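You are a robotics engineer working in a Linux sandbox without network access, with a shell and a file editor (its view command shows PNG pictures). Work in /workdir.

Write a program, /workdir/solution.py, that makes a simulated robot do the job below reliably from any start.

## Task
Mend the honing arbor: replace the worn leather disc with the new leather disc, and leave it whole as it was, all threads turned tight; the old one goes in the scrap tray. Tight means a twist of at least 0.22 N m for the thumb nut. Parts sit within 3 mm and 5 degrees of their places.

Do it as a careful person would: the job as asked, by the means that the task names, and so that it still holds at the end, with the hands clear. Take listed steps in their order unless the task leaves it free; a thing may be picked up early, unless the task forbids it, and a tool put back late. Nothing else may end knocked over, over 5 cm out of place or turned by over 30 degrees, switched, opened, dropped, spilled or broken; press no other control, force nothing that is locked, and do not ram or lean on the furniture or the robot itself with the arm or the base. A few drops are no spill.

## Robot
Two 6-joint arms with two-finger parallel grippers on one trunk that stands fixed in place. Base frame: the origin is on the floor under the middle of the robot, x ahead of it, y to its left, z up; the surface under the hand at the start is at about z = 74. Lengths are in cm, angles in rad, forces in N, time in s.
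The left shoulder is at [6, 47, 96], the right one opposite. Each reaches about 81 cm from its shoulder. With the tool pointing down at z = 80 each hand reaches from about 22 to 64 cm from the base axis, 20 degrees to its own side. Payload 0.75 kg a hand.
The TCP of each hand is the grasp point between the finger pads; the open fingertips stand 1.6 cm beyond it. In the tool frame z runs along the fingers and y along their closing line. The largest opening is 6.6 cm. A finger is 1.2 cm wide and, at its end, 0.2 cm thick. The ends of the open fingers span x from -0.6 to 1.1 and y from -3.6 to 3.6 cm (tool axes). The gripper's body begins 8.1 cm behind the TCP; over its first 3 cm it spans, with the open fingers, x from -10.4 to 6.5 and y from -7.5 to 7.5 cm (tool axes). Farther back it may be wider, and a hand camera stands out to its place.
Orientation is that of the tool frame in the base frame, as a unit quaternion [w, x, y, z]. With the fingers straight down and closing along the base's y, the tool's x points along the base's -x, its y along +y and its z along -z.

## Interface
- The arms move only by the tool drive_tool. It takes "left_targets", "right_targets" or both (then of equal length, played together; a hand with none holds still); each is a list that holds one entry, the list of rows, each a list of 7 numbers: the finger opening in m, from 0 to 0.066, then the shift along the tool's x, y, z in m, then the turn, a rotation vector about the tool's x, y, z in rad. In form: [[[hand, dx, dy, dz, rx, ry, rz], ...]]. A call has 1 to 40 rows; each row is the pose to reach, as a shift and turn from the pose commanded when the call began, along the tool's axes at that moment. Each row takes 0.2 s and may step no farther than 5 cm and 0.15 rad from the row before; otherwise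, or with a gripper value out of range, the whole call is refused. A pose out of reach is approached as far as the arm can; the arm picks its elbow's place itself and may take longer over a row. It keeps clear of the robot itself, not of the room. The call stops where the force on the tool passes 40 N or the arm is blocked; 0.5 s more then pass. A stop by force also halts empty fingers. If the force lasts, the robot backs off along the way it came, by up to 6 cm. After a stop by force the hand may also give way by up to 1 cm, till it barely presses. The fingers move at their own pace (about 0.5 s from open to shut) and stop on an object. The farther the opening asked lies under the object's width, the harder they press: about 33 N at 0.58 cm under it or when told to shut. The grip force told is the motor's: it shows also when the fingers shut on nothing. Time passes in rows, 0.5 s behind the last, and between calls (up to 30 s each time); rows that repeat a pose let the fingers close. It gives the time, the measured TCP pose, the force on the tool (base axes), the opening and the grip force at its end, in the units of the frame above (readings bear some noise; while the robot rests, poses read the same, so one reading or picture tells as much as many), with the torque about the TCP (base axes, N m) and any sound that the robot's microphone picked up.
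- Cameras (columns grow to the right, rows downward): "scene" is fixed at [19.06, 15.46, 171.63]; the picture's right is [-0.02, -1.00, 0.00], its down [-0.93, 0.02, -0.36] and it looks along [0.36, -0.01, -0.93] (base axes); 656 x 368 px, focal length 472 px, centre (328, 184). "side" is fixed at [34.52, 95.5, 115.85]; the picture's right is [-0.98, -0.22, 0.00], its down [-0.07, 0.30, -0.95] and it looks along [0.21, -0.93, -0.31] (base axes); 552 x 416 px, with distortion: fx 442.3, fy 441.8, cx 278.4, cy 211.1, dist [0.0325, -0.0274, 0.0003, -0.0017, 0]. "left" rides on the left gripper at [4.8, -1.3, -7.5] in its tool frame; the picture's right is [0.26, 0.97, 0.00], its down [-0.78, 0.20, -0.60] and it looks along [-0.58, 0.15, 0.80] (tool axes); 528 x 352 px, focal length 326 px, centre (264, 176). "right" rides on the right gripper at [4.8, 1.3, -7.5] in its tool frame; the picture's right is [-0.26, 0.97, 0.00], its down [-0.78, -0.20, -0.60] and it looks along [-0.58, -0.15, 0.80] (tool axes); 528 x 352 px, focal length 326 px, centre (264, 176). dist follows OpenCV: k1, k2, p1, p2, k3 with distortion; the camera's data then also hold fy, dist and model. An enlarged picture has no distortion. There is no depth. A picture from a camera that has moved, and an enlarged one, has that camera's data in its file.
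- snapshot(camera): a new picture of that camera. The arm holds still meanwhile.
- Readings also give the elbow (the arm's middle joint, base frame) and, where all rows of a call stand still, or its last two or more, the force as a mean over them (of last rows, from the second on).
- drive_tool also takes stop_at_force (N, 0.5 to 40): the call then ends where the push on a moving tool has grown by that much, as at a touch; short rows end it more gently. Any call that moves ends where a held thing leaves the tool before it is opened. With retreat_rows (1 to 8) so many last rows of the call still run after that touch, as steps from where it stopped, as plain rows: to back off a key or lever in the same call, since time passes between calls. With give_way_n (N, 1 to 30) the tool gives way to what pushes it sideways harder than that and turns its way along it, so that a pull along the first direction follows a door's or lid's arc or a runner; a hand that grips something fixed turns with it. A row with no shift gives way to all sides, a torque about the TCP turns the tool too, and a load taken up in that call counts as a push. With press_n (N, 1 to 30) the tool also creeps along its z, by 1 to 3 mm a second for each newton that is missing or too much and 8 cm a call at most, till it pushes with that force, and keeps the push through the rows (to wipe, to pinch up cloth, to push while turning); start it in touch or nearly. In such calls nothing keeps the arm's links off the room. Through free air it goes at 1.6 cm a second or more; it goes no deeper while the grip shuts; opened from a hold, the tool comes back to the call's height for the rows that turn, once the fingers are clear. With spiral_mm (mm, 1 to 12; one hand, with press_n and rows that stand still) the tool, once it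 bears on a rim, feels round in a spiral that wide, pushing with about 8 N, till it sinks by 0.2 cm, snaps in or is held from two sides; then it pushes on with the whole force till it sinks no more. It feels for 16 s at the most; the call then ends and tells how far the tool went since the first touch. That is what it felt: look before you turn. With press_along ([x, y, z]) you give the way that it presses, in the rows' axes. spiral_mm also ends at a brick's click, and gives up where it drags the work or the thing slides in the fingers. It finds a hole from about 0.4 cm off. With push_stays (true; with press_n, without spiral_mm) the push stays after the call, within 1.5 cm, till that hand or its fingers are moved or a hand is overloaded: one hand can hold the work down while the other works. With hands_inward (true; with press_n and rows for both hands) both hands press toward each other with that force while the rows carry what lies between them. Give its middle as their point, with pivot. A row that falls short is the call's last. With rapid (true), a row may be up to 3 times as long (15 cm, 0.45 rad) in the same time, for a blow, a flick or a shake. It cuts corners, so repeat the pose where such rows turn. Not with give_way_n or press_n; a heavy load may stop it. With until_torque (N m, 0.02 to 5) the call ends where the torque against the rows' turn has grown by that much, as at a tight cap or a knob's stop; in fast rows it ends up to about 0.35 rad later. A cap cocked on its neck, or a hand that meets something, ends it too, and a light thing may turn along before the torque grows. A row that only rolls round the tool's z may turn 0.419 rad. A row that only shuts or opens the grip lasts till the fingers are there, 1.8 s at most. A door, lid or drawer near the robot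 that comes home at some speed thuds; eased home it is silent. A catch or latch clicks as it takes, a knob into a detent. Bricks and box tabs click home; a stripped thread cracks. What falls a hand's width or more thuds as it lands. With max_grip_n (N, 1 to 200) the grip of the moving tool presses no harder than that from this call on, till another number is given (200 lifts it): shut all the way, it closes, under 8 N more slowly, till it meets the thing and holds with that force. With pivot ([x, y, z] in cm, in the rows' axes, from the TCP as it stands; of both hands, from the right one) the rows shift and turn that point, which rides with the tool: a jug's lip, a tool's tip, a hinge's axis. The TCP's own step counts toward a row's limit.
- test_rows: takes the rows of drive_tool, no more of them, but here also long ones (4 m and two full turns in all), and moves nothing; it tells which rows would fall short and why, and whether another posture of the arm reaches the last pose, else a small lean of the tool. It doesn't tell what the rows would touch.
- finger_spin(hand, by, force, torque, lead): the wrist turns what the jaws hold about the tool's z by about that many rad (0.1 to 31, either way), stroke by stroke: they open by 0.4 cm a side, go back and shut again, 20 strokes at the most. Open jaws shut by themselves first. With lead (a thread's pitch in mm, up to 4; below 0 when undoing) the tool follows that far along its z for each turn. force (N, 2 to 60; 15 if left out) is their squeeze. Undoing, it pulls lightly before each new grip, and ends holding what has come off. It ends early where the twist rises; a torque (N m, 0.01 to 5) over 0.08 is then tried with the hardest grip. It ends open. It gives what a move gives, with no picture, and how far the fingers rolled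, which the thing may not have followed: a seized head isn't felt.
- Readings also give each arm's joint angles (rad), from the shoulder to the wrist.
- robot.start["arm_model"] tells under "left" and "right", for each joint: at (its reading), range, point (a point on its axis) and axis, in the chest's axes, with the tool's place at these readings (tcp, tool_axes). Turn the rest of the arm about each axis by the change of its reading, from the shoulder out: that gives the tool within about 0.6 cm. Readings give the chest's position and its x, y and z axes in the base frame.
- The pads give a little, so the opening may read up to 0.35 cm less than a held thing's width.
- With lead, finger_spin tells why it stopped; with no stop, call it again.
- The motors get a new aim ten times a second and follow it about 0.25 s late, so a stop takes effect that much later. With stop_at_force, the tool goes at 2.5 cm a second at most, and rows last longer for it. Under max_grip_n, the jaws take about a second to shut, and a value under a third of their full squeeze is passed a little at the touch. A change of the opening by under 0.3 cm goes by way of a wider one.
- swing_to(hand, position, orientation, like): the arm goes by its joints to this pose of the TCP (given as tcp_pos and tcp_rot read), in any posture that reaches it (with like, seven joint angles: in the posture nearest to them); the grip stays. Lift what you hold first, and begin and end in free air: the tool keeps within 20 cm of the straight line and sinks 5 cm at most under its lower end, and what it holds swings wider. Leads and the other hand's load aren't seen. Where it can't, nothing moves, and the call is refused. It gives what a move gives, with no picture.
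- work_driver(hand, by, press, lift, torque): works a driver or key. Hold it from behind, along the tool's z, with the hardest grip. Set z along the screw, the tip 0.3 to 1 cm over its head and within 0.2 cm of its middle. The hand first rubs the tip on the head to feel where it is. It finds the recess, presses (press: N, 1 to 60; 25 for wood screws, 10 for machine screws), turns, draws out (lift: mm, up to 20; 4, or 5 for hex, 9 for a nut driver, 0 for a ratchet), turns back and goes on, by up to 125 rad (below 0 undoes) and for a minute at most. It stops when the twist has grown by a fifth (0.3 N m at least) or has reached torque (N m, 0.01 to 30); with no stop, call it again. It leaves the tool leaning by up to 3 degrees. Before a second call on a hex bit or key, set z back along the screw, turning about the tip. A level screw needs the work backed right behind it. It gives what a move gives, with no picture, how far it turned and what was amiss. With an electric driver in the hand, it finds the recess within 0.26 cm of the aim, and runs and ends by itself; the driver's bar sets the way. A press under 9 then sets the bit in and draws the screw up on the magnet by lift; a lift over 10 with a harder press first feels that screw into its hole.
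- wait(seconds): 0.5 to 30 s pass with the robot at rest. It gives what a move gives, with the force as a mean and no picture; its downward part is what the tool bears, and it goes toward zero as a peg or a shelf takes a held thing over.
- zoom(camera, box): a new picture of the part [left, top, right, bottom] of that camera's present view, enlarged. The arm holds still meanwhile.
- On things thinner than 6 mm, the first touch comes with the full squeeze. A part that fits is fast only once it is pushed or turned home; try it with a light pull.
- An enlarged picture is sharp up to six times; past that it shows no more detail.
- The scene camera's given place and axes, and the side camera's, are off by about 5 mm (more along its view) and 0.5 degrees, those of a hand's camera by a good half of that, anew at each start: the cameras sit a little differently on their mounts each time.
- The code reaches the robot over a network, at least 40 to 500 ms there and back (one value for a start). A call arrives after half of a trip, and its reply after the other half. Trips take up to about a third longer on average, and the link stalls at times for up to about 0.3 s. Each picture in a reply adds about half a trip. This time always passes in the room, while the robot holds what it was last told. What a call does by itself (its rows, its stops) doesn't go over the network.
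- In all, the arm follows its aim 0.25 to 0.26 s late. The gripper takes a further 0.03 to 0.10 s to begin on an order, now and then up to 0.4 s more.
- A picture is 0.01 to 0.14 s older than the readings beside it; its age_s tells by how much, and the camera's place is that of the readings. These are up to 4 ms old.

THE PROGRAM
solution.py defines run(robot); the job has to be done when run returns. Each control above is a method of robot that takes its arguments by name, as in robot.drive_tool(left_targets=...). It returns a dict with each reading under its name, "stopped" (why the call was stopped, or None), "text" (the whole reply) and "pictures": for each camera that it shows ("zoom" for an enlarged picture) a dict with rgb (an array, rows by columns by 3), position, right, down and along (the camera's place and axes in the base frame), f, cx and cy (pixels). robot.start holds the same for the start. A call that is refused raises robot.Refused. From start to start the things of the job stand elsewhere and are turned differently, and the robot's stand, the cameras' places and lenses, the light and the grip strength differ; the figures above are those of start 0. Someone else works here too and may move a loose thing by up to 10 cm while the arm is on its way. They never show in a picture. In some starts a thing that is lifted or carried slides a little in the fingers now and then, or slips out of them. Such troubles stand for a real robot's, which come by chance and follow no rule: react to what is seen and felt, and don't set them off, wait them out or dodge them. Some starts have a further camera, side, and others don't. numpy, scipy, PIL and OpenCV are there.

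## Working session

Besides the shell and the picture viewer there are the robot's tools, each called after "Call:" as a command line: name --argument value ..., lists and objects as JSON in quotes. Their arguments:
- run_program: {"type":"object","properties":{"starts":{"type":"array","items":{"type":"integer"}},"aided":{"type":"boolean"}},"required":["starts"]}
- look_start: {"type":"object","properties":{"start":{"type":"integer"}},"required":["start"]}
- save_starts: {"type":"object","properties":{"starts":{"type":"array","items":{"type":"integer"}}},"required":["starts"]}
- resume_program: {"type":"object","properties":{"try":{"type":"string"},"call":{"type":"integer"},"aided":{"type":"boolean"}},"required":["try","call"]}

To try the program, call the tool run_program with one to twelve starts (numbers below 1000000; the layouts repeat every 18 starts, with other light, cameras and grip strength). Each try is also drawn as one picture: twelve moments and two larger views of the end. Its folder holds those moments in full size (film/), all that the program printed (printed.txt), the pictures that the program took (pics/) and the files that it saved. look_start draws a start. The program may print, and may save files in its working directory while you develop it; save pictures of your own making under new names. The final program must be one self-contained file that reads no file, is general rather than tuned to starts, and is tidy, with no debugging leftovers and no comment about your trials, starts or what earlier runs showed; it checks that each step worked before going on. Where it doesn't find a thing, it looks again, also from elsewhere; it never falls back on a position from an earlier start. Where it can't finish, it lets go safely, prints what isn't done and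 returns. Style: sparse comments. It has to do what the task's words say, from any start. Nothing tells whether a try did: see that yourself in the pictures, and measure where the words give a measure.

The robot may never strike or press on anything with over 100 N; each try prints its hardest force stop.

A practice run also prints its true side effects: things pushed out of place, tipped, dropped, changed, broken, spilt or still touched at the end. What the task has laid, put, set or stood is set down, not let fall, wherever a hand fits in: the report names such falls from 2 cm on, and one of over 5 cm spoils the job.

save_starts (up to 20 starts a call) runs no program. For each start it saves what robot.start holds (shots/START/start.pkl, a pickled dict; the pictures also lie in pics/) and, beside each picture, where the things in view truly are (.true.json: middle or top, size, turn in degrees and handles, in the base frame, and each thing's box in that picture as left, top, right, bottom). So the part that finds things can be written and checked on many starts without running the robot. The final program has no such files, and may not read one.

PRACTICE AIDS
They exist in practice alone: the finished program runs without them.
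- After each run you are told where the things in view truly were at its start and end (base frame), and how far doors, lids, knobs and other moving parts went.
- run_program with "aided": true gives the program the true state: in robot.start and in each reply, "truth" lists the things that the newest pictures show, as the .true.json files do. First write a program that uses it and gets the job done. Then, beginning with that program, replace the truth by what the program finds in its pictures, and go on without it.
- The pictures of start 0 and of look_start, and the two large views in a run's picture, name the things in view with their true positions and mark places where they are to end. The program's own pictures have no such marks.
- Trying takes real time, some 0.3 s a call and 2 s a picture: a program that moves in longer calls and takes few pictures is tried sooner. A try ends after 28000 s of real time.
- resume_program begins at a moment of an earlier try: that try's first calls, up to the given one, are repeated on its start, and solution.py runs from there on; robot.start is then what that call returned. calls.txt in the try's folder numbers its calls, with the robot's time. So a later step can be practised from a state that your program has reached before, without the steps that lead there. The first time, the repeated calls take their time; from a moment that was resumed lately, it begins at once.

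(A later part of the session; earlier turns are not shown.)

Call:
run_program --starts '[2010,2011,2012,2013,2014,2015,2016,2017,2018,2019,2020,2021]'

```text
start 2010: the program ran to its end; ended at 515 s after 267 calls; force stops 0; side effects: none; picture: runs/035_start2010/film.png
truly, at the start (base frame, cm): arbor foot middle [42.2, 6.4, 81.5], turned -150.0 degrees; reeded disc middle [42.2, 6.4, 80.1], turned -150.0 degrees; brass spacer middle [42.2, 6.4, 81.8], turned -150.0 degrees; leather disc middle [42.1, 36.4, 75.9], turned 44.0 degrees; felt disc middle [42.2, 6.4, 85.5], turned -150.0 degrees; flange middle [42.2, 6.4, 86.9], turned -150.0 degrees; thumb nut middle [42.2, 6.4, 88.4], turned -150.0 degrees; worn leather disc middle [42.2, 6.4, 83.6], turned -150.0 degrees; scrap tray top [50.2, -16.1, 74.4], turned -83.0 degrees; scrap tray middle [50.2, -16.1, 75.7], turned -83.0 degrees; disc board middle [51.9, 31.6, 74.4], turned -96.0 degrees
truly, at the end (base frame, cm): arbor foot middle [42.2, 6.4, 81.5], turned -149.0 degrees; reeded disc middle [42.2, 6.4, 80.1], turned -149.0 degrees; brass spacer middle [42.3, 6.4, 81.8], turned -149.0 degrees; leather disc middle [42.2, 6.4, 83.6], turned -18.0 degrees; felt disc middle [42.2, 6.4, 85.5], turned -149.0 degrees; flange middle [42.2, 6.4, 86.9], turned -149.0 degrees; thumb nut middle [42.2, 6.4, 88.4], turned -16.0 degrees; worn leather disc middle [50.2, -16.3, 75.4], turned 141.0 degrees; scrap tray top [50.2, -16.1, 74.4], turned -83.0 degrees; orange t-shirt middle [49.1, 57.7, 78.3], its own corners (two of the hem, then the upper outer ends) [[50.0, 48.3, 74.4], [47.4, 58.7, 74.2], [61.9, 49.7, 75.1], [42.5, 51.2, 74.1]], the middle of its top edge [52.4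, 68.7, 74.4], 12% lying open; disc board middle [51.9, 31.6, 74.4], turned -96.0 degrees; scrap tray middle [50.2, -16.1, 75.7], turned -83.0 degrees

start 2011: the program ran to its end; ended at 549 s after 268 calls; force stops 0; side effects: none; picture: runs/035_start2011/film.png
truly, at the start (base frame, cm): arbor foot middle [43.8, 6.6, 81.5], turned -47.0 degrees; reeded disc middle [43.8, 6.6, 80.1], turned -47.0 degrees; brass spacer middle [43.8, 6.6, 81.8], turned -47.0 degrees; leather disc middle [40.6, 39.7, 75.8], turned -46.0 degrees; felt disc middle [43.8, 6.6, 85.5], turned -47.0 degrees; flange middle [43.8, 6.6, 86.9], turned -47.0 degrees; thumb nut middle [43.8, 6.6, 88.4], turned -47.0 degrees; worn leather disc middle [43.8, 6.6, 83.6], turned -47.0 degrees; scrap tray top [49.0, -14.0, 74.4], turned -90.0 degrees; scrap tray middle [49.0, -14.0, 75.7], turned -90.0 degrees
truly, at the end (base frame, cm): arbor foot middle [43.8, 6.6, 81.5], turned -47.0 degrees; reeded disc middle [43.9, 6.6, 80.1], turned -47.0 degrees; brass spacer middle [43.8, 6.6, 81.8], turned -47.0 degrees; leather disc middle [43.8, 6.6, 83.6], turned -109.0 degrees; felt disc middle [43.8, 6.6, 85.5], turned -30.0 degrees; flange middle [43.9, 6.6, 86.9], turned -47.0 degrees; thumb nut middle [43.8, 6.6, 88.4], turned 10.0 degrees; worn leather disc middle [49.3, -14.0, 75.4], turned -113.0 degrees; scrap tray top [49.0, -14.0, 74.4], turned -90.0 degrees; disc board middle [52.2, 40.7, 74.4], turned -90.0 degrees; orange t-shirt middle [49.1, 62.7, 78.3], its own corners (two of the hem, then the upper outer ends) [[50.0, 53.3, 74.4], [47.4, 63.7, 74.2], [61.9, 54.7, 75.1], [42.5, 56.2, 74.1]], the middle of its top edge [52.4, 73.7, 74.4], 12%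 lying open; scrap tray middle [49.0, -14.0, 75.7], turned -90.0 degrees

start 2012: the program ran to its end; ended at 635 s after 276 calls; force stops 0; side effects: none; picture: runs/035_start2012/film.png
truly, at the start (base frame, cm): arbor foot middle [51.4, 11.5, 81.5], turned -126.0 degrees; reeded disc middle [51.4, 11.5, 80.1], turned -126.0 degrees; brass spacer middle [51.4, 11.5, 81.8], turned -126.0 degrees; leather disc middle [44.5, 32.8, 75.9], turned 21.0 degrees; felt disc middle [51.4, 11.5, 85.5], turned -126.0 degrees; flange middle [51.4, 11.5, 86.9], turned -126.0 degrees; thumb nut middle [51.4, 11.5, 88.4], turned -126.0 degrees; worn leather disc middle [51.4, 11.5, 83.6], turned -126.0 degrees; scrap tray top [50.8, -13.1, 74.4], turned -101.0 degrees; scrap tray middle [50.8, -13.1, 75.7], turned -101.0 degrees
truly, at the end (base frame, cm): arbor foot middle [51.4, 11.6, 81.5], turned -125.0 degrees; reeded disc middle [51.4, 11.6, 80.1], turned -125.0 degrees; brass spacer middle [51.4, 11.6, 81.8], turned -126.0 degrees; leather disc middle [51.4, 11.6, 83.6], turned 0.0 degrees; felt disc middle [51.4, 11.6, 85.5], turned -125.0 degrees; flange middle [51.4, 11.6, 86.9], turned -125.0 degrees; thumb nut middle [51.4, 11.6, 88.4], turned -53.0 degrees; worn leather disc middle [51.2, -13.2, 75.4], turned -165.0 degrees; scrap tray top [50.8, -13.1, 74.4], turned -101.0 degrees; disc board middle [52.3, 35.6, 74.4], turned -96.0 degrees; orange t-shirt middle [49.1, 62.7, 78.3], its own corners (two of the hem, then the upper outer ends) [[50.0, 53.3, 74.4], [47.4, 63.7, 74.2], [61.9, 54.7, 75.1], [42.5, 56.2, 74.1]], the middle of its top edge [52.4, 73.7, 74.4], 12% lying open; scrap tray middle [50.8, -13.1, 75.7], turned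 -101.0 degrees

start 2013: the program ran to its end; ended at 526 s after 264 calls; force stops 0; side effects: none; picture: runs/035_start2013/film.png
truly, at the start (base frame, cm): arbor foot middle [49.7, 11.8, 81.5], turned -79.0 degrees; reeded disc middle [49.7, 11.8, 80.1], turned -79.0 degrees; brass spacer middle [49.7, 11.8, 81.8], turned -79.0 degrees; leather disc middle [48.2, 32.1, 75.7], turned -101.0 degrees; felt disc middle [49.7, 11.8, 85.5], turned -79.0 degrees; flange middle [49.7, 11.8, 86.9], turned -79.0 degrees; thumb nut middle [49.7, 11.8, 88.4], turned -79.0 degrees; worn leather disc middle [49.7, 11.8, 83.6], turned -79.0 degrees; scrap tray top [54.6, -8.2, 74.4], turned -96.0 degrees; scrap tray middle [54.6, -8.2, 75.7], turned -96.0 degrees; disc board middle [58.6, 43.4, 74.4], turned -86.0 degrees
truly, at the end (base frame, cm): arbor foot middle [49.8, 12.0, 81.5], turned -77.0 degrees; reeded disc middle [49.8, 12.0, 80.1], turned -78.0 degrees; brass spacer middle [49.8, 12.0, 81.8], turned -78.0 degrees; leather disc middle [49.7, 12.0, 83.6], turned -120.0 degrees; felt disc middle [49.7, 12.0, 85.5], turned -81.0 degrees; flange middle [49.7, 12.0, 86.9], turned -79.0 degrees; thumb nut middle [49.8, 12.0, 88.4], turned 66.0 degrees; worn leather disc middle [54.3, -8.5, 75.4], turned -155.0 degrees; scrap tray top [54.6, -8.2, 74.4], turned -96.0 degrees; disc board middle [58.6, 43.4, 74.4], turned -86.0 degrees; orange t-shirt middle [54.1, 67.7, 78.3], its own corners (two of the hem, then the upper outer ends) [[55.0, 58.3, 74.4], [52.4, 68.7, 74.2], [66.9, 59.7, 75.1], [47.5, 61.2, 74.1]], the middle of its top edge [57.4, 78.7, 74.4], 12% lying open

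start 2014: the program ran to its end; ended at 579 s after 273 calls; force stops 0; side effects: none; picture: runs/035_start2014/film.png
truly, at the start (base frame, cm): arbor foot middle [44.5, 7.3, 81.5], turned -61.0 degrees; reeded disc middle [44.5, 7.3, 80.1], turned -61.0 degrees; brass spacer middle [44.5, 7.3, 81.8], turned -61.0 degrees; leather disc middle [41.3, 35.6, 75.8], turned -160.0 degrees; felt disc middle [44.5, 7.3, 85.5], turned -61.0 degrees; flange middle [44.5, 7.3, 86.9], turned -61.0 degrees; thumb nut middle [44.5, 7.3, 88.4], turned -61.0 degrees; worn leather disc middle [44.5, 7.3, 83.6], turned -61.0 degrees; scrap tray top [50.9, -13.6, 74.4], turned -90.0 degrees; scrap tray middle [50.9, -13.6, 75.7], turned -90.0 degrees
truly, at the end (base frame, cm): arbor foot middle [44.0, 7.2, 81.5], turned -64.0 degrees; reeded disc middle [44.0, 7.2, 80.1], turned -64.0 degrees; brass spacer middle [44.0, 7.1, 81.8], turned -64.0 degrees; leather disc middle [44.0, 7.1, 83.6], turned 142.0 degrees; felt disc middle [44.0, 7.1, 85.5], turned -64.0 degrees; flange middle [44.0, 7.2, 86.9], turned -64.0 degrees; thumb nut middle [44.0, 7.2, 88.4], turned 84.0 degrees; worn leather disc middle [50.7, -13.5, 75.4], turned -159.0 degrees; scrap tray top [50.9, -13.6, 74.4], turned -90.0 degrees; disc board middle [52.3, 39.2, 74.4], turned -85.0 degrees; orange t-shirt middle [49.1, 62.7, 78.3], its own corners (two of the hem, then the upper outer ends) [[50.0, 53.3, 74.4], [47.4, 63.7, 74.2], [61.9, 54.7, 75.1], [42.5, 56.2, 74.1]], the middle of its top edge [52.4, 73.7, 74.4], 12% lying open; scrap tray middle [50.9, -13.6, 75.7], turned -90.0 degrees

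start 2015: the program ran to its end; ended at 591 s after 292 calls; force stops 0; side effects: none; picture: runs/035_start2015/film.png
truly, at the start (base frame, cm): arbor foot middle [48.2, 9.1, 81.5], turned -120.0 degrees; reeded disc middle [48.2, 9.1, 80.1], turned -120.0 degrees; brass spacer middle [48.2, 9.1, 81.8], turned -120.0 degrees; leather disc middle [60.5, 28.5, 75.9], turned 77.0 degrees; felt disc middle [48.2, 9.1, 85.5], turned -120.0 degrees; flange middle [48.2, 9.1, 86.9], turned -120.0 degrees; thumb nut middle [48.2, 9.1, 88.4], turned -120.0 degrees; worn leather disc middle [48.2, 9.1, 83.6], turned -120.0 degrees; scrap tray top [55.5, -13.9, 74.4], turned -80.0 degrees; scrap tray middle [55.5, -13.9, 75.7], turned -80.0 degrees; disc board middle [56.5, 37.9, 74.4], turned -90.0 degrees
truly, at the end (base frame, cm): arbor foot middle [48.3, 9.2, 81.5], turned -119.0 degrees; reeded disc middle [48.3, 9.2, 80.1], turned -119.0 degrees; brass spacer middle [48.3, 9.3, 81.8], turned -119.0 degrees; leather disc middle [48.3, 9.2, 83.6], turned 32.0 degrees; felt disc middle [48.3, 9.2, 85.5], turned -118.0 degrees; flange middle [48.3, 9.2, 86.9], turned -118.0 degrees; thumb nut middle [48.3, 9.2, 88.4], turned 14.0 degrees; worn leather disc middle [55.7, -13.5, 75.4], turned 167.0 degrees; scrap tray top [55.5, -13.9, 74.4], turned -80.0 degrees; disc board middle [56.5, 37.9, 74.4], turned -90.0 degrees; orange t-shirt middle [54.1, 62.7, 78.3], its own corners (two of the hem, then the upper outer ends) [[55.0, 53.3, 74.4], [52.4, 63.7, 74.2], [66.9, 54.7, 75.1], [47.5, 56.2, 74.1]], the middle of its top edge [57.4, 73.7, 74.4], 12% lying open

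start 2016: the program ran to its end; ended at 510 s after 262 calls; force stops 0; side effects: none; picture: runs/035_start2016/film.png
truly, at the start (base frame, cm): arbor foot middle [48.3, 21.4, 81.5], turned -91.0 degrees; reeded disc middle [48.3, 21.4, 80.1], turned -91.0 degrees; brass spacer middle [48.3, 21.4, 81.8], turned -91.0 degrees; leather disc middle [44.0, 42.8, 75.6], turned 67.0 degrees; felt disc middle [48.3, 21.4, 85.5], turned -91.0 degrees; flange middle [48.3, 21.4, 86.9], turned -91.0 degrees; thumb nut middle [48.3, 21.4, 88.4], turned -91.0 degrees; worn leather disc middle [48.3, 21.4, 83.6], turned -91.0 degrees; scrap tray top [49.1, -1.3, 74.4], turned -104.0 degrees; scrap tray middle [49.1, -1.3, 75.7], turned -104.0 degrees
truly, at the end (base frame, cm): arbor foot middle [48.3, 21.5, 81.5], turned -91.0 degrees; reeded disc middle [48.3, 21.5, 80.1], turned -91.0 degrees; brass spacer middle [48.3, 21.5, 81.8], turned -91.0 degrees; leather disc middle [48.2, 21.5, 83.6], turned 70.0 degrees; felt disc middle [48.2, 21.5, 85.5], turned -91.0 degrees; flange middle [48.3, 21.5, 86.9], turned -92.0 degrees; thumb nut middle [48.3, 21.5, 88.4], turned 25.0 degrees; worn leather disc middle [48.8, -0.6, 75.4], turned -133.0 degrees; scrap tray top [49.1, -1.3, 74.4], turned -104.0 degrees; disc board middle [56.2, 45.5, 74.4], turned -83.0 degrees

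start 2017: the program ran to its end; ended at 545 s after 277 calls; force stops 0; side effects: none; picture: runs/035_start2017/film.png
truly, at the start (base frame, cm): arbor foot middle [43.4, 12.3, 81.5], turned -61.0 degrees; reeded disc middle [43.4, 12.3, 80.1], turned -61.0 degrees; brass spacer middle [43.4, 12.3, 81.8], turned -61.0 degrees; leather disc middle [54.0, 40.4, 75.9], turned -35.0 degrees; felt disc middle [43.4, 12.3, 85.5], turned -61.0 degrees; flange middle [43.4, 12.3, 86.9], turned -61.0 degrees; thumb nut middle [43.4, 12.3, 88.4], turned -61.0 degrees; worn leather disc middle [43.4, 12.3, 83.6], turned -61.0 degrees; scrap tray top [49.9, -13.3, 74.4], turned -95.0 degrees; scrap tray middle [49.9, -13.3, 75.7], turned -95.0 degrees
truly, at the end (base frame, cm): arbor foot middle [43.4, 12.3, 81.5], turned -61.0 degrees; reeded disc middle [43.4, 12.3, 80.1], turned -61.0 degrees; brass spacer middle [43.4, 12.3, 81.8], turned -61.0 degrees; leather disc middle [43.4, 12.3, 83.6], turned -78.0 degrees; felt disc middle [43.4, 12.3, 85.5], turned -116.0 degrees; flange middle [43.4, 12.2, 86.9], turned -60.0 degrees; thumb nut middle [43.4, 12.3, 88.4], turned 65.0 degrees; worn leather disc middle [50.1, -13.3, 75.4], turned -130.0 degrees; scrap tray top [49.9, -13.3, 74.4], turned -95.0 degrees; disc board middle [53.3, 38.4, 74.4], turned -87.0 degrees; orange t-shirt middle [49.1, 62.7, 78.3], its own corners (two of the hem, then the upper outer ends) [[50.0, 53.3, 74.4], [47.4, 63.7, 74.2], [61.9, 54.7, 75.1], [42.5, 56.2, 74.1]], the middle of its top edge [52.4, 73.7, 74.4], 12% lying open; scrap tray middle [49.9, -13.3, 75.7], turned -95.0 degrees
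Trouble: the left arm stopped in row 8 (left hand): the held thing left the tool; the commanded pose is now the measured one

start 2018: the program ran to its end; ended at 639 s after 333 calls; force stops 0; side effects: none; picture: runs/035_start2018/film.png
truly, at the start (base frame, cm): arbor foot middle [44.7, 21.6, 81.5], turned -89.0 degrees; reeded disc middle [44.7, 21.6, 80.1], turned -89.0 degrees; brass spacer middle [44.7, 21.6, 81.8], turned -89.0 degrees; leather disc middle [59.1, 15.9, 75.0], turned 6.0 degrees; felt disc middle [44.7, 21.6, 85.5], turned -89.0 degrees; flange middle [44.7, 21.6, 86.9], turned -89.0 degrees; thumb nut middle [44.7, 21.6, 88.4], turned -89.0 degrees; worn leather disc middle [44.7, 21.6, 83.6], turned -89.0 degrees; scrap tray top [55.1, -3.4, 74.4], turned -121.0 degrees; scrap tray middle [55.1, -3.4, 75.7], turned -121.0 degrees
truly, at the end (base frame, cm): arbor foot middle [44.5, 21.5, 81.5], turned -91.0 degrees; reeded disc middle [44.5, 21.5, 80.1], turned -91.0 degrees; brass spacer middle [44.5, 21.5, 81.8], turned -91.0 degrees; leather disc middle [44.5, 21.5, 83.6], turned 60.0 degrees; felt disc middle [44.5, 21.5, 85.5], turned -61.0 degrees; flange middle [44.5, 21.5, 86.9], turned -81.0 degrees; thumb nut middle [44.5, 21.5, 88.4], turned 81.0 degrees; worn leather disc middle [55.4, -2.9, 75.4], turned -64.0 degrees; scrap tray top [55.1, -3.4, 74.4], turned -121.0 degrees; disc board middle [59.9, 42.0, 74.4], turned -84.0 degrees; orange t-shirt middle [54.1, 67.7, 78.3], its own corners (two of the hem, then the upper outer ends) [[55.0, 58.3, 74.4], [52.4, 68.7, 74.2], [66.9, 59.7, 75.1], [47.5, 61.2, 74.1]], the middle of its top edge [57.4, 78.7, 74.4], 12% lying open
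Trouble: the scrap tray is not to be found

start 2019: the program ran to its end; ended at 510 s after 280 calls; force stops 0; side effects: none; picture: runs/035_start2019/film.png
truly, at the start (base frame, cm): arbor foot middle [45.6, 11.4, 81.5], turned -89.0 degrees; reeded disc middle [45.6, 11.4, 80.1], turned -89.0 degrees; brass spacer middle [45.6, 11.4, 81.8], turned -89.0 degrees; leather disc middle [49.6, 35.2, 75.9], turned -143.0 degrees; felt disc middle [45.6, 11.4, 85.5], turned -89.0 degrees; flange middle [45.6, 11.4, 86.9], turned -89.0 degrees; thumb nut middle [45.6, 11.4, 88.4], turned -89.0 degrees; worn leather disc middle [45.6, 11.4, 83.6], turned -89.0 degrees; scrap tray top [46.9, -7.9, 74.4], turned -77.0 degrees; scrap tray middle [46.9, -7.9, 75.7], turned -77.0 degrees
truly, at the end (base frame, cm): arbor foot middle [45.5, 11.4, 81.5], turned -90.0 degrees; reeded disc middle [45.5, 11.4, 80.1], turned -90.0 degrees; brass spacer middle [45.5, 11.4, 81.8], turned -90.0 degrees; leather disc middle [45.5, 11.4, 83.6], turned -175.0 degrees; felt disc middle [45.5, 11.4, 85.5], turned -87.0 degrees; flange middle [45.5, 11.4, 86.9], turned -86.0 degrees; thumb nut middle [45.5, 11.4, 88.4], turned -128.0 degrees; worn leather disc middle [47.4, -7.6, 75.4], turned -180.0 degrees; scrap tray top [46.9, -7.9, 74.4], turned -77.0 degrees; disc board middle [51.2, 36.6, 74.4], turned -89.0 degrees; orange t-shirt middle [49.1, 62.7, 78.3], its own corners (two of the hem, then the upper outer ends) [[50.0, 53.3, 74.4], [47.4, 63.7, 74.2], [61.9, 54.7, 75.1], [42.5, 56.2, 74.1]], the middle of its top edge [52.4, 73.7, 74.4], 12% lying open

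start 2020: the program ran to its end; ended at 584 s after 266 calls; force stops 0; side effects: none; picture: runs/035_start2020/film.png
truly, at the start (base frame, cm): arbor foot middle [45.6, 12.1, 81.5], turned -76.0 degrees; reeded disc middle [45.6, 12.1, 80.1], turned -76.0 degrees; brass spacer middle [45.6, 12.1, 81.8], turned -76.0 degrees; leather disc middle [57.5, 28.8, 75.9], turned 151.0 degrees; felt disc middle [45.6, 12.1, 85.5], turned -76.0 degrees; flange middle [45.6, 12.1, 86.9], turned -76.0 degrees; thumb nut middle [45.6, 12.1, 88.4], turned -76.0 degrees; worn leather disc middle [45.6, 12.1, 83.6], turned -76.0 degrees; scrap tray top [54.7, -8.6, 74.4], turned -89.0 degrees; scrap tray middle [54.7, -8.6, 75.7], turned -89.0 degrees
truly, at the end (base frame, cm): arbor foot middle [45.6, 12.2, 81.5], turned -75.0 degrees; reeded disc middle [45.6, 12.2, 80.1], turned -75.0 degrees; brass spacer middle [45.6, 12.2, 81.8], turned -75.0 degrees; leather disc middle [45.6, 12.1, 83.6], turned 129.0 degrees; felt disc middle [45.6, 12.2, 85.5], turned -76.0 degrees; flange middle [45.6, 12.2, 86.9], turned -78.0 degrees; thumb nut middle [45.6, 12.2, 88.4], turned 2.0 degrees; worn leather disc middle [54.9, -8.5, 75.4], turned -60.0 degrees; scrap tray top [54.8, -8.6, 74.4], turned -89.0 degrees; disc board middle [59.9, 36.7, 74.4], turned -114.0 degrees; orange t-shirt middle [54.1, 62.7, 78.3], its own corners (two of the hem, then the upper outer ends) [[55.0, 53.3, 74.4], [52.4, 63.7, 74.2], [66.9, 54.7, 75.1], [47.5, 56.2, 74.1]], the middle of its top edge [57.4, 73.7, 74.4], 12% lying open

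start 2021: the program ran to its end; ended at 520 s after 293 calls; force stops 0; side effects: none; picture: runs/035_start2021/film.png
truly, at the start (base frame, cm): arbor foot middle [46.9, 15.9, 81.5], turned -104.0 degrees; reeded disc middle [46.9, 15.9, 80.1], turned -104.0 degrees; brass spacer middle [46.9, 15.9, 81.8], turned -104.0 degrees; leather disc middle [50.5, 42.3, 75.9], turned 42.0 degrees; felt disc middle [46.9, 15.9, 85.5], turned -104.0 degrees; flange middle [46.9, 15.9, 86.9], turned -104.0 degrees; thumb nut middle [46.9, 15.9, 88.4], turned -104.0 degrees; worn leather disc middle [46.9, 15.9, 83.6], turned -104.0 degrees; scrap tray top [50.1, -9.4, 74.4], turned -77.0 degrees; scrap tray middle [50.1, -9.4, 75.7], turned -77.0 degrees
truly, at the end (base frame, cm): arbor foot middle [46.9, 16.1, 81.5], turned -102.0 degrees; reeded disc middle [46.9, 16.1, 80.1], turned -103.0 degrees; brass spacer middle [46.9, 16.2, 81.8], turned -103.0 degrees; leather disc middle [46.9, 16.1, 83.6], turned 11.0 degrees; felt disc middle [46.9, 16.1, 85.5], turned -105.0 degrees; flange middle [46.9, 16.2, 86.9], turned -106.0 degrees; thumb nut middle [46.9, 16.1, 88.4], turned 39.0 degrees; worn leather disc middle [50.2, -9.3, 75.4], turned 177.0 degrees; scrap tray top [50.1, -9.4, 74.4], turned -77.0 degrees; disc board middle [51.5, 40.3, 74.4], turned -97.0 degrees; orange t-shirt middle [49.1, 67.7, 78.3], its own corners (two of the hem, then the upper outer ends) [[50.0, 58.3, 74.4], [47.4, 68.7, 74.2], [61.9, 59.7, 75.1], [42.5, 61.2, 74.1]], the middle of its top edge [52.4, 78.7, 74.4], 12% lying open
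Trouble: the left arm stopped in row 9 (left hand): the held thing left the tool; the commanded pose is now the measured one
Trouble: the new leather disc has left the fingers
Trouble: the left arm stopped in row 1 (left hand): the held thing left the tool; the commanded pose is now the measured one
Trouble: the left arm stopped in row 7 (left hand): the held thing left the tool; the commanded pose is now the measured one
```

```bash
cd /workdir && sed -n 520,1000p solution.py
```

```text
    return np.array([[x, y, TABLE] for x in np.arange(20, 80, step) for y in np.arange(-70, 70, step)])


def ranked(poses):
    return sorted(filter(None, poses), key=lambda pose: -pose.score)


def best(poses):
    return next(iter(ranked(poses)), None)


# ---- Arms

Posture = namedtuple("Posture", "spare bend droop roll")


class Arm:
    JOINTS = [0, 1, 3, 4, 5, 6]
    STRETCH = 59.6
    SLACK = np.array([0.5, 1.5, 1.0, 0.7, 0.7, 2.0]) / 1000
    # A joint comes to rest behind its aim, by about this much going down and going up.
    LAGS = np.array([[-2, -40, -13, -2.5, -3, -4], [2, -5, 0, 2.5, 4, 4]]) / 1000

    def __init__(self, robot, name):
        self.robot, self.name, self.side = robot, name, 1 if name == "left" else -1
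        start = robot.start
        model = start["arm_model"][name]
        self.zero, self.limits, self.axes, self.points = (
            np.array(model[key])[self.JOINTS] for key in ("at", "range", "axis", "point"))
        self.points += start["chest position"]
        self.axes = unit(self.axes)
        self.shoulder = self.points[1]
        u, _, v = np.linalg.svd(np.array(model["tool_axes"]).T)
        self.home = Pose(np.array(start[name + "_tcp_pos"]), u @ v)
        self.hand_length = norm(self.points[4] - self.home.p)
        self.roll_sense = np.sign(self.axes[5] @ self.home.axis)
        self.skew, self.levelled = np.eye(3), False
        self.opening, self.part, self.hold = OPEN, None, None
        self.take_in(start)
        self.lags = self.LAGS.copy()
        self.aim, self.astray = self.resting_aim(self.q), True

        self.given_mount = Pose(np.array([4.82, -1.275 * self.side, -7.49]), rotation(UP * -0.2588 * self.side)
                                @ rotation([0, -0.6394, 0]) @ rotation(UP * np.pi / 2))
        self.mount = Pose(self.given_mount.p, self.given_mount.R)
        self.camera_bias = self.home.p - (View(start["pictures"][name]).camera @ self.given_mount.inverse()).p

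    def take_in(self, reply):
        self.position = np.array(reply[self.name + "_tcp_pos"])
        self.elbow = np.array(reply[self.name + "_elbow"])
        self.width = reply[self.name + "_gripper_width"]
        self.moment = np.array(reply[self.name + "_moment"])
        q = np.array(reply[self.name + "_joint angles"])[self.JOINTS]
        pose, jacobian = self.forward(q)
        j = jacobian[:3]
        self.q = q + j.T @ np.linalg.solve(j @ j.T + 10 * np.eye(3), self.position - pose.p)

    def forward(self, q):
        link, axes, points = upright([0, 0, 0]), [], []
        for axis, point, turn in zip(self.axes, self.points, q - self.zero):
            axes.append(link.R @ axis)
            points.append(link.apply(point))
            R = rotation(axis * turn)
            link = link @ Pose(point - R @ point, R)
        tool = link @ self.home
        return tool, np.vstack([np.cross(axes, tool.p - np.array(points)).T, np.array(axes).T])

    def joints_for(self, pose, q):
        R = self.skew_at(pose.p).T @ pose.R
        for _ in range(30):
            now, jacobian = self.forward(q)
            error = np.r_[pose.p - now.p, rotation_vector(R @ now.R.T)]
            if norm(error) < 1e-4:
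                break
            step = np.linalg.lstsq(jacobian, error, rcond=1e-6)[0]
            q = q + step * min(1, 0.3 / np.abs(step).max())
            q[2] = max(q[2], 0.27)
        if norm(error[:3]) > 1 or np.any(q < self.limits[:, 0]) or np.any(q > self.limits[:, 1]):
            raise Trouble(f"a pose is out of the {self.name} arm's reach")
        return q

    def skew_at(self, p):
        """Turns the tool's axes as they are read into the true ones."""
        swivel = rotation(UP * heading(p - self.shoulder))
        return swivel @ self.skew @ swivel.T

    def level(self, view, seen):
        """Correct the skew by a thing that stands upright; gives its corrected pose."""
        turn, swivel = aligning(seen.axis, UP), rotation(UP * heading(view.tool.p - self.shoulder))
        self.skew, self.levelled = swivel.T @ turn @ swivel @ self.skew, True
        return Pose(view.tool.p + turn @ (seen.p - view.tool.p), turn @ seen.R)

    @property
    def pose(self):
        return Pose(self.position, self.skew_at(self.position) @ self.forward(self.q)[0].R)

    @property
    def held(self):
        return self.pose @ self.hold

    @property
    def empty(self):
        return self.width < self.opening + 0.2

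    @property
    def roll(self):
        return self.roll_sense * self.q[5]

    @property
    def twist(self):
        return -self.moment @ self.forward(self.q)[0].axis

    def outward(self, p):
        return unit(flat(p - self.shoulder))

    def yaw(self, pose):
        """The hand's heading, counted so that no turn between two of them passes the wrist's end stop."""
        bearing = heading(pose.p - self.shoulder)
        return bearing + wrap(heading(np.cross(pose.R[:, 1], UP)) - bearing)

    def posture(self, pose):
        """The reach left over, and the wrist's bend, downward part of that and roll."""
        R = self.skew_at(pose.p).T @ pose.R
        wrist = pose.p - self.hand_length * R[:, 2] - self.shoulder
        across = unit(np.cross(UP, wrist))
        forearm = rotation(across * np.arccos(min(norm(wrist) / (self.STRETCH + 1), 1))) @ unit(wrist)
        hinge = np.cross(forearm, R[:, 2])
        return Posture(self.STRETCH - norm(wrist), angle(forearm, R[:, 2]), hinge @ across, angle(hinge, R[:, 1]))

    def strain(self, pose):
        """From 0 for an easy pose to 1 at the arm's limits; the wrist cannot go through straight."""
        spare, bend, droop, roll = self.posture(pose)
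        return max((0.5 - spare) / 1.5, (bend - 1.75) / 0.25, (0.25 - droop) / 0.15, (roll - 2.5) / 0.3, 0)

    def over(self, p, lean=0.0, yaw=0.0, axis=UP):
        """The tool pointing down an axis, its camera toward the shoulder, leaning about the closing line."""
        R = aligning(UP, axis) @ rotation(UP * (heading(p - self.shoulder) + yaw))
        return Pose(np.array(p, float), R @ rotation([0, -lean, 0]) @ DOWN)

    def within_reach(self, pose, spare=0.0):
        """The pose leaning outward as far as the arm needs."""
        for _ in range(8):
            posture = self.posture(pose)
            lean = max((spare - posture.spare) / self.hand_length, (posture.bend - 2.05) / 2)
            if lean <= 0:
                break
            pose = Pose(pose.p, rotation(np.cross(self.outward(pose.p), UP) * min(lean, 0.12)) @ pose.R)
        return pose

    def drive(self, rows, aim, **options):
        """Rows are opening, shift and turn; aim is where they end, in joint angles."""
        rows = [[float(x) for x in (*np.array(row[:4]) / 100, *row[4:])] for row in rows]
        reply = self.robot.drive_tool(**{self.name + "_targets": [rows]}, **options)
        self.take_in(reply)
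        self.aim = self.q if reply["stopped"] else aim
        self.astray |= bool(reply["stopped"]) or "out of reach" in reply["text"]
        return reply["stopped"]

    def follow(self, aims):
        path = [self.aim]
        for aim in aims:
            step = self.forward(path[-1])[0].inverse() @ self.forward(aim)[0]
            n = int(max(norm(step.p) / 4.7, norm(rotation_vector(step.R)) / 0.14)) + 1
            path += list(np.linspace(path[-1], aim, n + 1)[1:])
        for first in range(1, len(path), 40):
            batch, origin = path[first:first + 40], self.forward(self.aim)[0].inverse()
            steps = [origin @ self.forward(aim)[0] for aim in batch]
            stopped = self.drive([[self.opening, *step.p, *rotation_vector(step.R)] for step in steps], batch[-1])
            if stopped:
                raise Trouble(f"the {self.name} arm {stopped}")

    @staticmethod
    def load(q):
        """The shoulder's lag grows with the arm's outreach."""
        return np.array([1, 0.35 + 0.65 * (np.sin(q[1] + 0.2) + np.sin(q[1] + q[2])) / 1.7, 1, 1, 1, 1])

    def leading_aim(self, q, way):
        return q + np.where(way > 0, self.lags[1], self.lags[0]) * self.load(q)

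    def resting_aim(self, q):
        return q + self.lags.mean(axis=0) * self.load(q)

    def swing(self, aim):
        """Rows count from the commanded pose, which only a swing makes exactly known."""
        pose = self.forward(aim)[0]
        x, y, z, w = Rotation.from_matrix(pose.R).as_quat().tolist()
        with suppress(self.robot.Refused):
            self.take_in(self.robot.swing_to(hand=self.name, position=pose.p.tolist(), orientation=[w, x, y, z],
                                             like=np.insert(aim, 2, 0).tolist()))
            self.aim, self.astray = aim, False

    def regain_aim(self):
        if self.astray:
            self.swing(self.resting_aim(self.q))

    def move(self, *poses, speed=20.0):
        """Go through the poses in straight lines, leading each joint by its lag."""
        self.regain_aim()
        path, last = [], self.pose
        for pose in poses:
            spin = UP * (self.yaw(pose) - self.yaw(last))
            turn = rotation_vector(rotation(-spin) @ pose.R @ last.R.T)
            n = int(max(norm(pose.p - last.p) / (0.2 * speed), norm(turn + spin) / 0.11)) + 1
            shares = np.arange(1, n + 1) / n
            if pose is poses[-1] and speed > 4:
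                shares = np.r_[shares[:-1], 1 - 0.4 / n, 1 - 0.1 / n, 1]
            for s in shares:
                path.append(Pose(last.p + (pose.p - last.p) * s, rotation(spin * s) @ rotation(turn * s) @ last.R))
            last = pose
        q, reached, aims, way = self.q, self.q, [], np.zeros(6)
        for pose in path:
            q = self.joints_for(self.within_reach(pose), q)
            moves = np.abs(q - reached) > np.where((q - reached) * way > 0, 0, self.SLACK)
            way, reached = np.where(moves, np.sign(q - reached), way), np.where(moves, q, reached)
            aims.append(np.where(way, self.leading_aim(reached, way), self.resting_aim(reached)))
        self.follow(aims + aims[-1:] * 2 + [self.resting_aim(q)])

    def nudge(self, step, free=True):
        """Turn single joints a little; friction holds the others."""
        self.regain_aim()
        goal, moves = self.q + step, np.abs(step) > self.SLACK
        lead = np.where(moves, self.leading_aim(goal, step), self.aim)
        ramp = [lead - moves * step * s for s in np.linspace(1, 0, int(np.abs(step).max() / 0.008) + 2)[1:]]
        self.follow(ramp + [lead] * 2 + [np.where(moves, self.resting_aim(goal), self.aim)])
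        for i in np.flatnonzero(moves & free):
            self.lags[int(step[i] > 0), i] += 0.6 * np.clip(goal[i] - self.q[i], -0.008, 0.008)
        leeway = np.array([0, 0.015, 0, 0.006, 0.006, 0])
        self.lags = np.clip(self.lags, self.LAGS - leeway, self.LAGS + leeway)

    def leverage(self, point):
        """How each joint shifts a point that rides with the tool."""
        jacobian = self.forward(self.q)[1]
        return jacobian[:3] + np.cross(jacobian[3:].T, self.pose.R @ point).T

    def trim(self, goal, point=TIP, across=0.08, height=0.15):
        """Bring a point of the tool to the goal, by shoulder and wrist alone if it is near."""
        R = self.pose.R
        for tries in range(14):
            error = goal - self.pose.apply(point)
            allowed = np.minimum(np.array([height, across, across]) * 1.3 ** max(tries - 4, 0), 0.5)
            wrong = np.array([abs(error[2])] + [norm(error[:2])] * 2) > allowed
            if not wrong.any():
                return
            if norm(error[:2]) > 0.6 or abs(error[2]) > 1.2:
                self.move(Pose(goal - R @ point, R), speed=3)
                continue
            joints, step = np.array([1, 3, 4])[wrong], np.zeros(6)
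            step[joints] = np.linalg.lstsq(self.leverage(point)[:, joints], error, rcond=None)[0]
            self.nudge(step)
        self.astray, self.lags = True, self.LAGS.copy()
        raise Trouble(f"the {self.name} hand does not get to its place")

    def rise(self, by, free=True):
        self.nudge(np.eye(6)[1] * by / self.leverage(TIP)[2, 1], free)

    def wiggle(self, shift):
        step = np.zeros(6)
        step[3:5] = np.linalg.solve(self.leverage(TIP)[:2, 3:5], shift[:2])
        self.follow([self.aim + step * np.sin(phase) for phase in np.linspace(0, 2 * np.pi, 13)[1:]])

    def roll_to(self, angle, step=0.41, opening=None, **options):
        by = angle - self.roll_sense * self.aim[5]
        turns = np.linspace(0, by, min(int(abs(by) / step), 37) + 2)
        if opening is None:
            turns = turns[1:]
        else:
            self.opening = opening
        rows = [[self.opening, 0, 0, 0, 0, 0, turn] for turn in turns]
        return self.drive(rows, np.r_[self.aim[:5], self.roll_sense * angle], **options)

    def grip(self, opening, **options):
        self.opening = min(opening, OPEN)
        self.drive([[self.opening] + [0.0] * 6] * 2, self.aim, **options)

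    def squeeze(self, part):
        """Grip with full force, yet not so far as to catch the spindle should the part slip out."""
        self.grip(2 * part.radius - 1.3, max_grip_n=200)
        if not -0.7 < self.width - 2 * part.radius < 0.12:
            self.grip(OPEN)
            raise Trouble(f"the fingers missed the {part.name}")

    def view(self):
        """A picture of the hand's camera, placed where the camera truly is."""
        view = View(self.robot.snapshot(camera=self.name)["pictures"][self.name])
        tool = (view.camera @ self.given_mount.inverse()).shifted(self.camera_bias)
        view.tool = Pose(tool.p, self.skew_at(tool.p) @ tool.R)
        if self.mount.score < 0.95 and self.width > OPEN - 0.2:
            self.find_mount(view)
        view.camera = view.tool @ self.mount
        for side in (-1, 1):
            lines = finger_lines(self.width, side)[::2]
            view.cover(view.tool.apply(np.array([start + s * way for start, way, _ in lines for s in (0, 7)])))
        if self.part:
            self.check_hold(view)
        return view

    def leave_out_of(self, view):
        ball, wrist = 6 * np.vstack([circle(8), UP, -UP]), self.pose.apply(-UP * self.hand_length)
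        view.cover(np.vstack([self.shoulder + ball, self.elbow + ball]))
        view.cover(np.vstack([wrist + ball, self.elbow + 1.5 * ball]))
        view.cover(np.vstack([wrist + ball, self.pose.apply(HAND), self.pose.apply(TIP)]))

    def find_mount(self, view):
        view, fingers = copy(view), finger_model(self.width)
        view.camera = self.given_mount
        guesses = [view.slide(fingers, upright(UP * depth), 1.3) for depth in np.linspace(-1.2, 1.2, 7)]
        seen = best(view.fit(fingers, guess, [0.4] * 3 + [0.005] * 3, (12, 8, 5, 3, 2)) for guess in ranked(guesses))
        if seen.score > max(self.mount.score, 0.7):
            self.mount = seen.inverse() @ self.given_mount
            self.mount.score = seen.score

    def check_hold(self, view):
        """Measure how the held part sits in the fingers, and leave it out of the view."""
        part, model, guess = self.part, part_model(self.part), view.tool @ self.hold
        if self.empty:
            raise Trouble(f"the {part.name} has left the fingers")
        seen = view.locate(part, model, guess, 0.2, 0.06)
        if seen is None or seen.score < 0.75:
            seen = best([seen, view.locate(part, model, guess, 0.7, 0.25)])
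        if seen:
            self.hold = view.tool.inverse() @ seen
        self.hold.score = seen.score if seen else 0
        view.cover((view.tool @ self.hold).apply(cylinder(part.radius, 0, part.height)))


# ---- The job

class Job:
    CRUISE = TABLE + 20.5
    STROKE = 2.9
    MOST_LEAN = 0.7
    LOOKOUTS = (0.7, 25), (1.1, 30), (0.2, 25), (0.3, 42), (0.9, 45), (0.6, 50), (-0.3, 30), (0.7, 15)

    def __init__(self, robot):
        self.robot = robot
        self.arms = [Arm(robot, "left"), Arm(robot, "right")]
        self.stack = [WORN, FELT, FLANGE, NUT]
        self.places = {}
        self.overviews = []
        self.side_bias = np.zeros(3)
        self.rise = 0.0

    def steps(self):
        return ([("find the things", self.survey, ())]
                + [(f"take off the {part.name}", self.take_off, (part,)) for part in (NUT, FLANGE, FELT, WORN)]
                + [(f"put on the {part.name}", self.put_on, (part,)) for part in (NEW, FELT, FLANGE, NUT)]
                + [("tighten the thumb nut", self.tighten, ())]
                + [("lay the worn disc in the scrap tray", self.scrap, ())])

    def mend(self):
        steps = self.steps()
        for i, (_, step, arguments) in enumerate(steps):
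            if not self.attempt(step, *arguments):
                print("Not done:", "; ".join(name for name, _, _ in steps[i:]))
                break
        for arm in self.arms:
            if not self.attempt(self.withdraw, arm):
                print(f"Not done: clear the {arm.name} hand")

    def attempt(self, step, *arguments):
        for _ in range(6):
            try:
                step(*arguments)
                return True
            except (Trouble, self.robot.Refused) as trouble:
                print("Trouble:", trouble)
                for arm in self.arms:
                    if arm.part and arm.empty:
                        self.places[arm.part], arm.part = upright(flat(arm.position) + UP * TABLE), None
        return False

    # -- Going about

    def travel(self, arm, pose):
        self.withdraw(self.other(arm))
        self.cruise(arm, pose)

    def cruise(self, arm, pose):
        start = arm.pose
        corners = [end.shifted(UP * (self.CRUISE - end.p[2])) for end in (start, pose) if end.p[2] < self.CRUISE - 1.5]
        near = norm(flat(pose.p - start.p)) < 3 and norm(rotation_vector(pose.R @ start.R.T)) < 0.4
        arm.move(*([] if near else corners), pose)

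    @staticmethod
    def lookout(arm, bearing, distance=25.0):
        return arm.over(flat(arm.shoulder) + rotation(UP * -bearing * arm.side) @ [distance, 0, TABLE + 29])

    def withdraw(self, arm):
        if arm.part:
            self.park(arm)
        if not arm.empty:
            arm.grip(arm.width + 1.2)
        rest = self.lookout(arm, 0.3)
        if norm(arm.position - rest.p) > 3:
            self.cruise(arm, rest)

    def other(self, arm):
        return self.arms[arm is self.arms[0]]

    def nearest_arm(self, thing):
        return min(self.arms, key=lambda arm: norm(self.places[thing].p - arm.shoulder))

    def clearance(self, tool):
        """The least distance between the hand and the arbor."""
        points = tool.apply(HAND) - self.places[ARBOR].p
        return np.maximum(norm(points[:, :2]) - REEDED.radius, points[:, 2] - ARBOR.height).min()

    @staticmethod
    def backed_off(tool, by):
        """The tool drawn back so that its camera looks at where the fingers were."""
        tool = tool @ upright([2.5, 0, -by])
        return tool.shifted([max(TRUNK + 2 - tool.apply(HAND)[:, 0].min(), 0), 0, 0])

    def room(self, tool, part):
        """The least distance between the hand's low points and the other things on the table."""
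        points = tool.apply(HAND)
        pads = points[-2:] - self.places[ARBOR].p
        from_foot = np.maximum(norm(flat(pads)) - ARBOR.radius, pads[:, 2] - 2.6).min()
        return min(from_foot, self.gaps(points[points[:, 2] < TABLE + 5], part))

    def doubt(self, tool):
        """The share of the hand that is not in space seen to be empty."""
        points = tool.apply(HAND)
        return 1 - np.any([view.looks_flat(points) for view in self.overviews], axis=0).mean()

    # -- Looking

    def model(self, thing):
        return {ARBOR: arbor_model(self.stack, self.rise), TRAY: tray_model}.get(thing) or part_model(thing)

    def scene(self):
        view = View(self.robot.snapshot(camera="scene")["pictures"]["scene"])
        for arm in self.arms:
            arm.leave_out_of(view)
        return view

    def gaps(self, points, part):
        """How far the points are from the loose things other than that part; for the tray, from its wall."""
        gaps = [np.inf]
        for thing, place in self.places.items():
            if thing is TRAY:
                gaps += list(np.abs((np.abs(place.inverse().apply(points)[:, :2]) - [7.8, 6.3]).max(axis=1)))
            elif thing not in (part, ARBOR, *self.stack):
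                gaps += list(norm(flat(points - thing.spot(place))) - thing.radius)
        return min(gaps)

    def may_lie(self, thing, pose):
        """Whether a part can have got there: the place was free at first, and nothing else lies there."""
        if thing in (ARBOR, TRAY):
            return True
        points = thing.spot(pose) + circle(12) * thing.radius
        votes = sum(2.0 * view.looks_flat(points) - view.shows(view.pixels(points)) * 0.9 for view in self.overviews)
        was_free = np.mean(votes >= 0) > 0.55 or norm(flat(pose.p - self.places[ARBOR].p)) < ARBOR.radius + thing.radius
        return (was_free or (thing is NEW and pose.axis[2] > 0.93)) and self.gaps(thing.spot(pose)[None], thing) > 1

    def without_spindle(self, view):
        if ARBOR in self.places:
            view.cover(self.places[ARBOR].p + cylinder(3.1, REEDED.seat, ARBOR.height))
        return view

    def search(self, view, thing):
        if thing not in (ARBOR, TRAY):
            self.without_spindle(view)
        return view.search(thing, self.model(thing), partial(self.may_lie, thing))

    def recognise(self, view, part, guess):
        return self.without_spindle(view).recognise(part, guess, partial(self.may_lie, part))

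    def sights(self, arm):
        yield arm.view()
        yield self.scene()
        for hand in [arm] if arm.part else [arm, self.other(arm)]:
            for bearing, distance in self.LOOKOUTS:
                self.travel(hand, self.lookout(hand, bearing, distance))
                yield hand.view()
                if bearing < 0.25:
                    yield self.scene()

    def find(self, thing, arm, inspect):
        """Inspect a thing where it was last seen; if it is not there, wherever it seems to be."""
```

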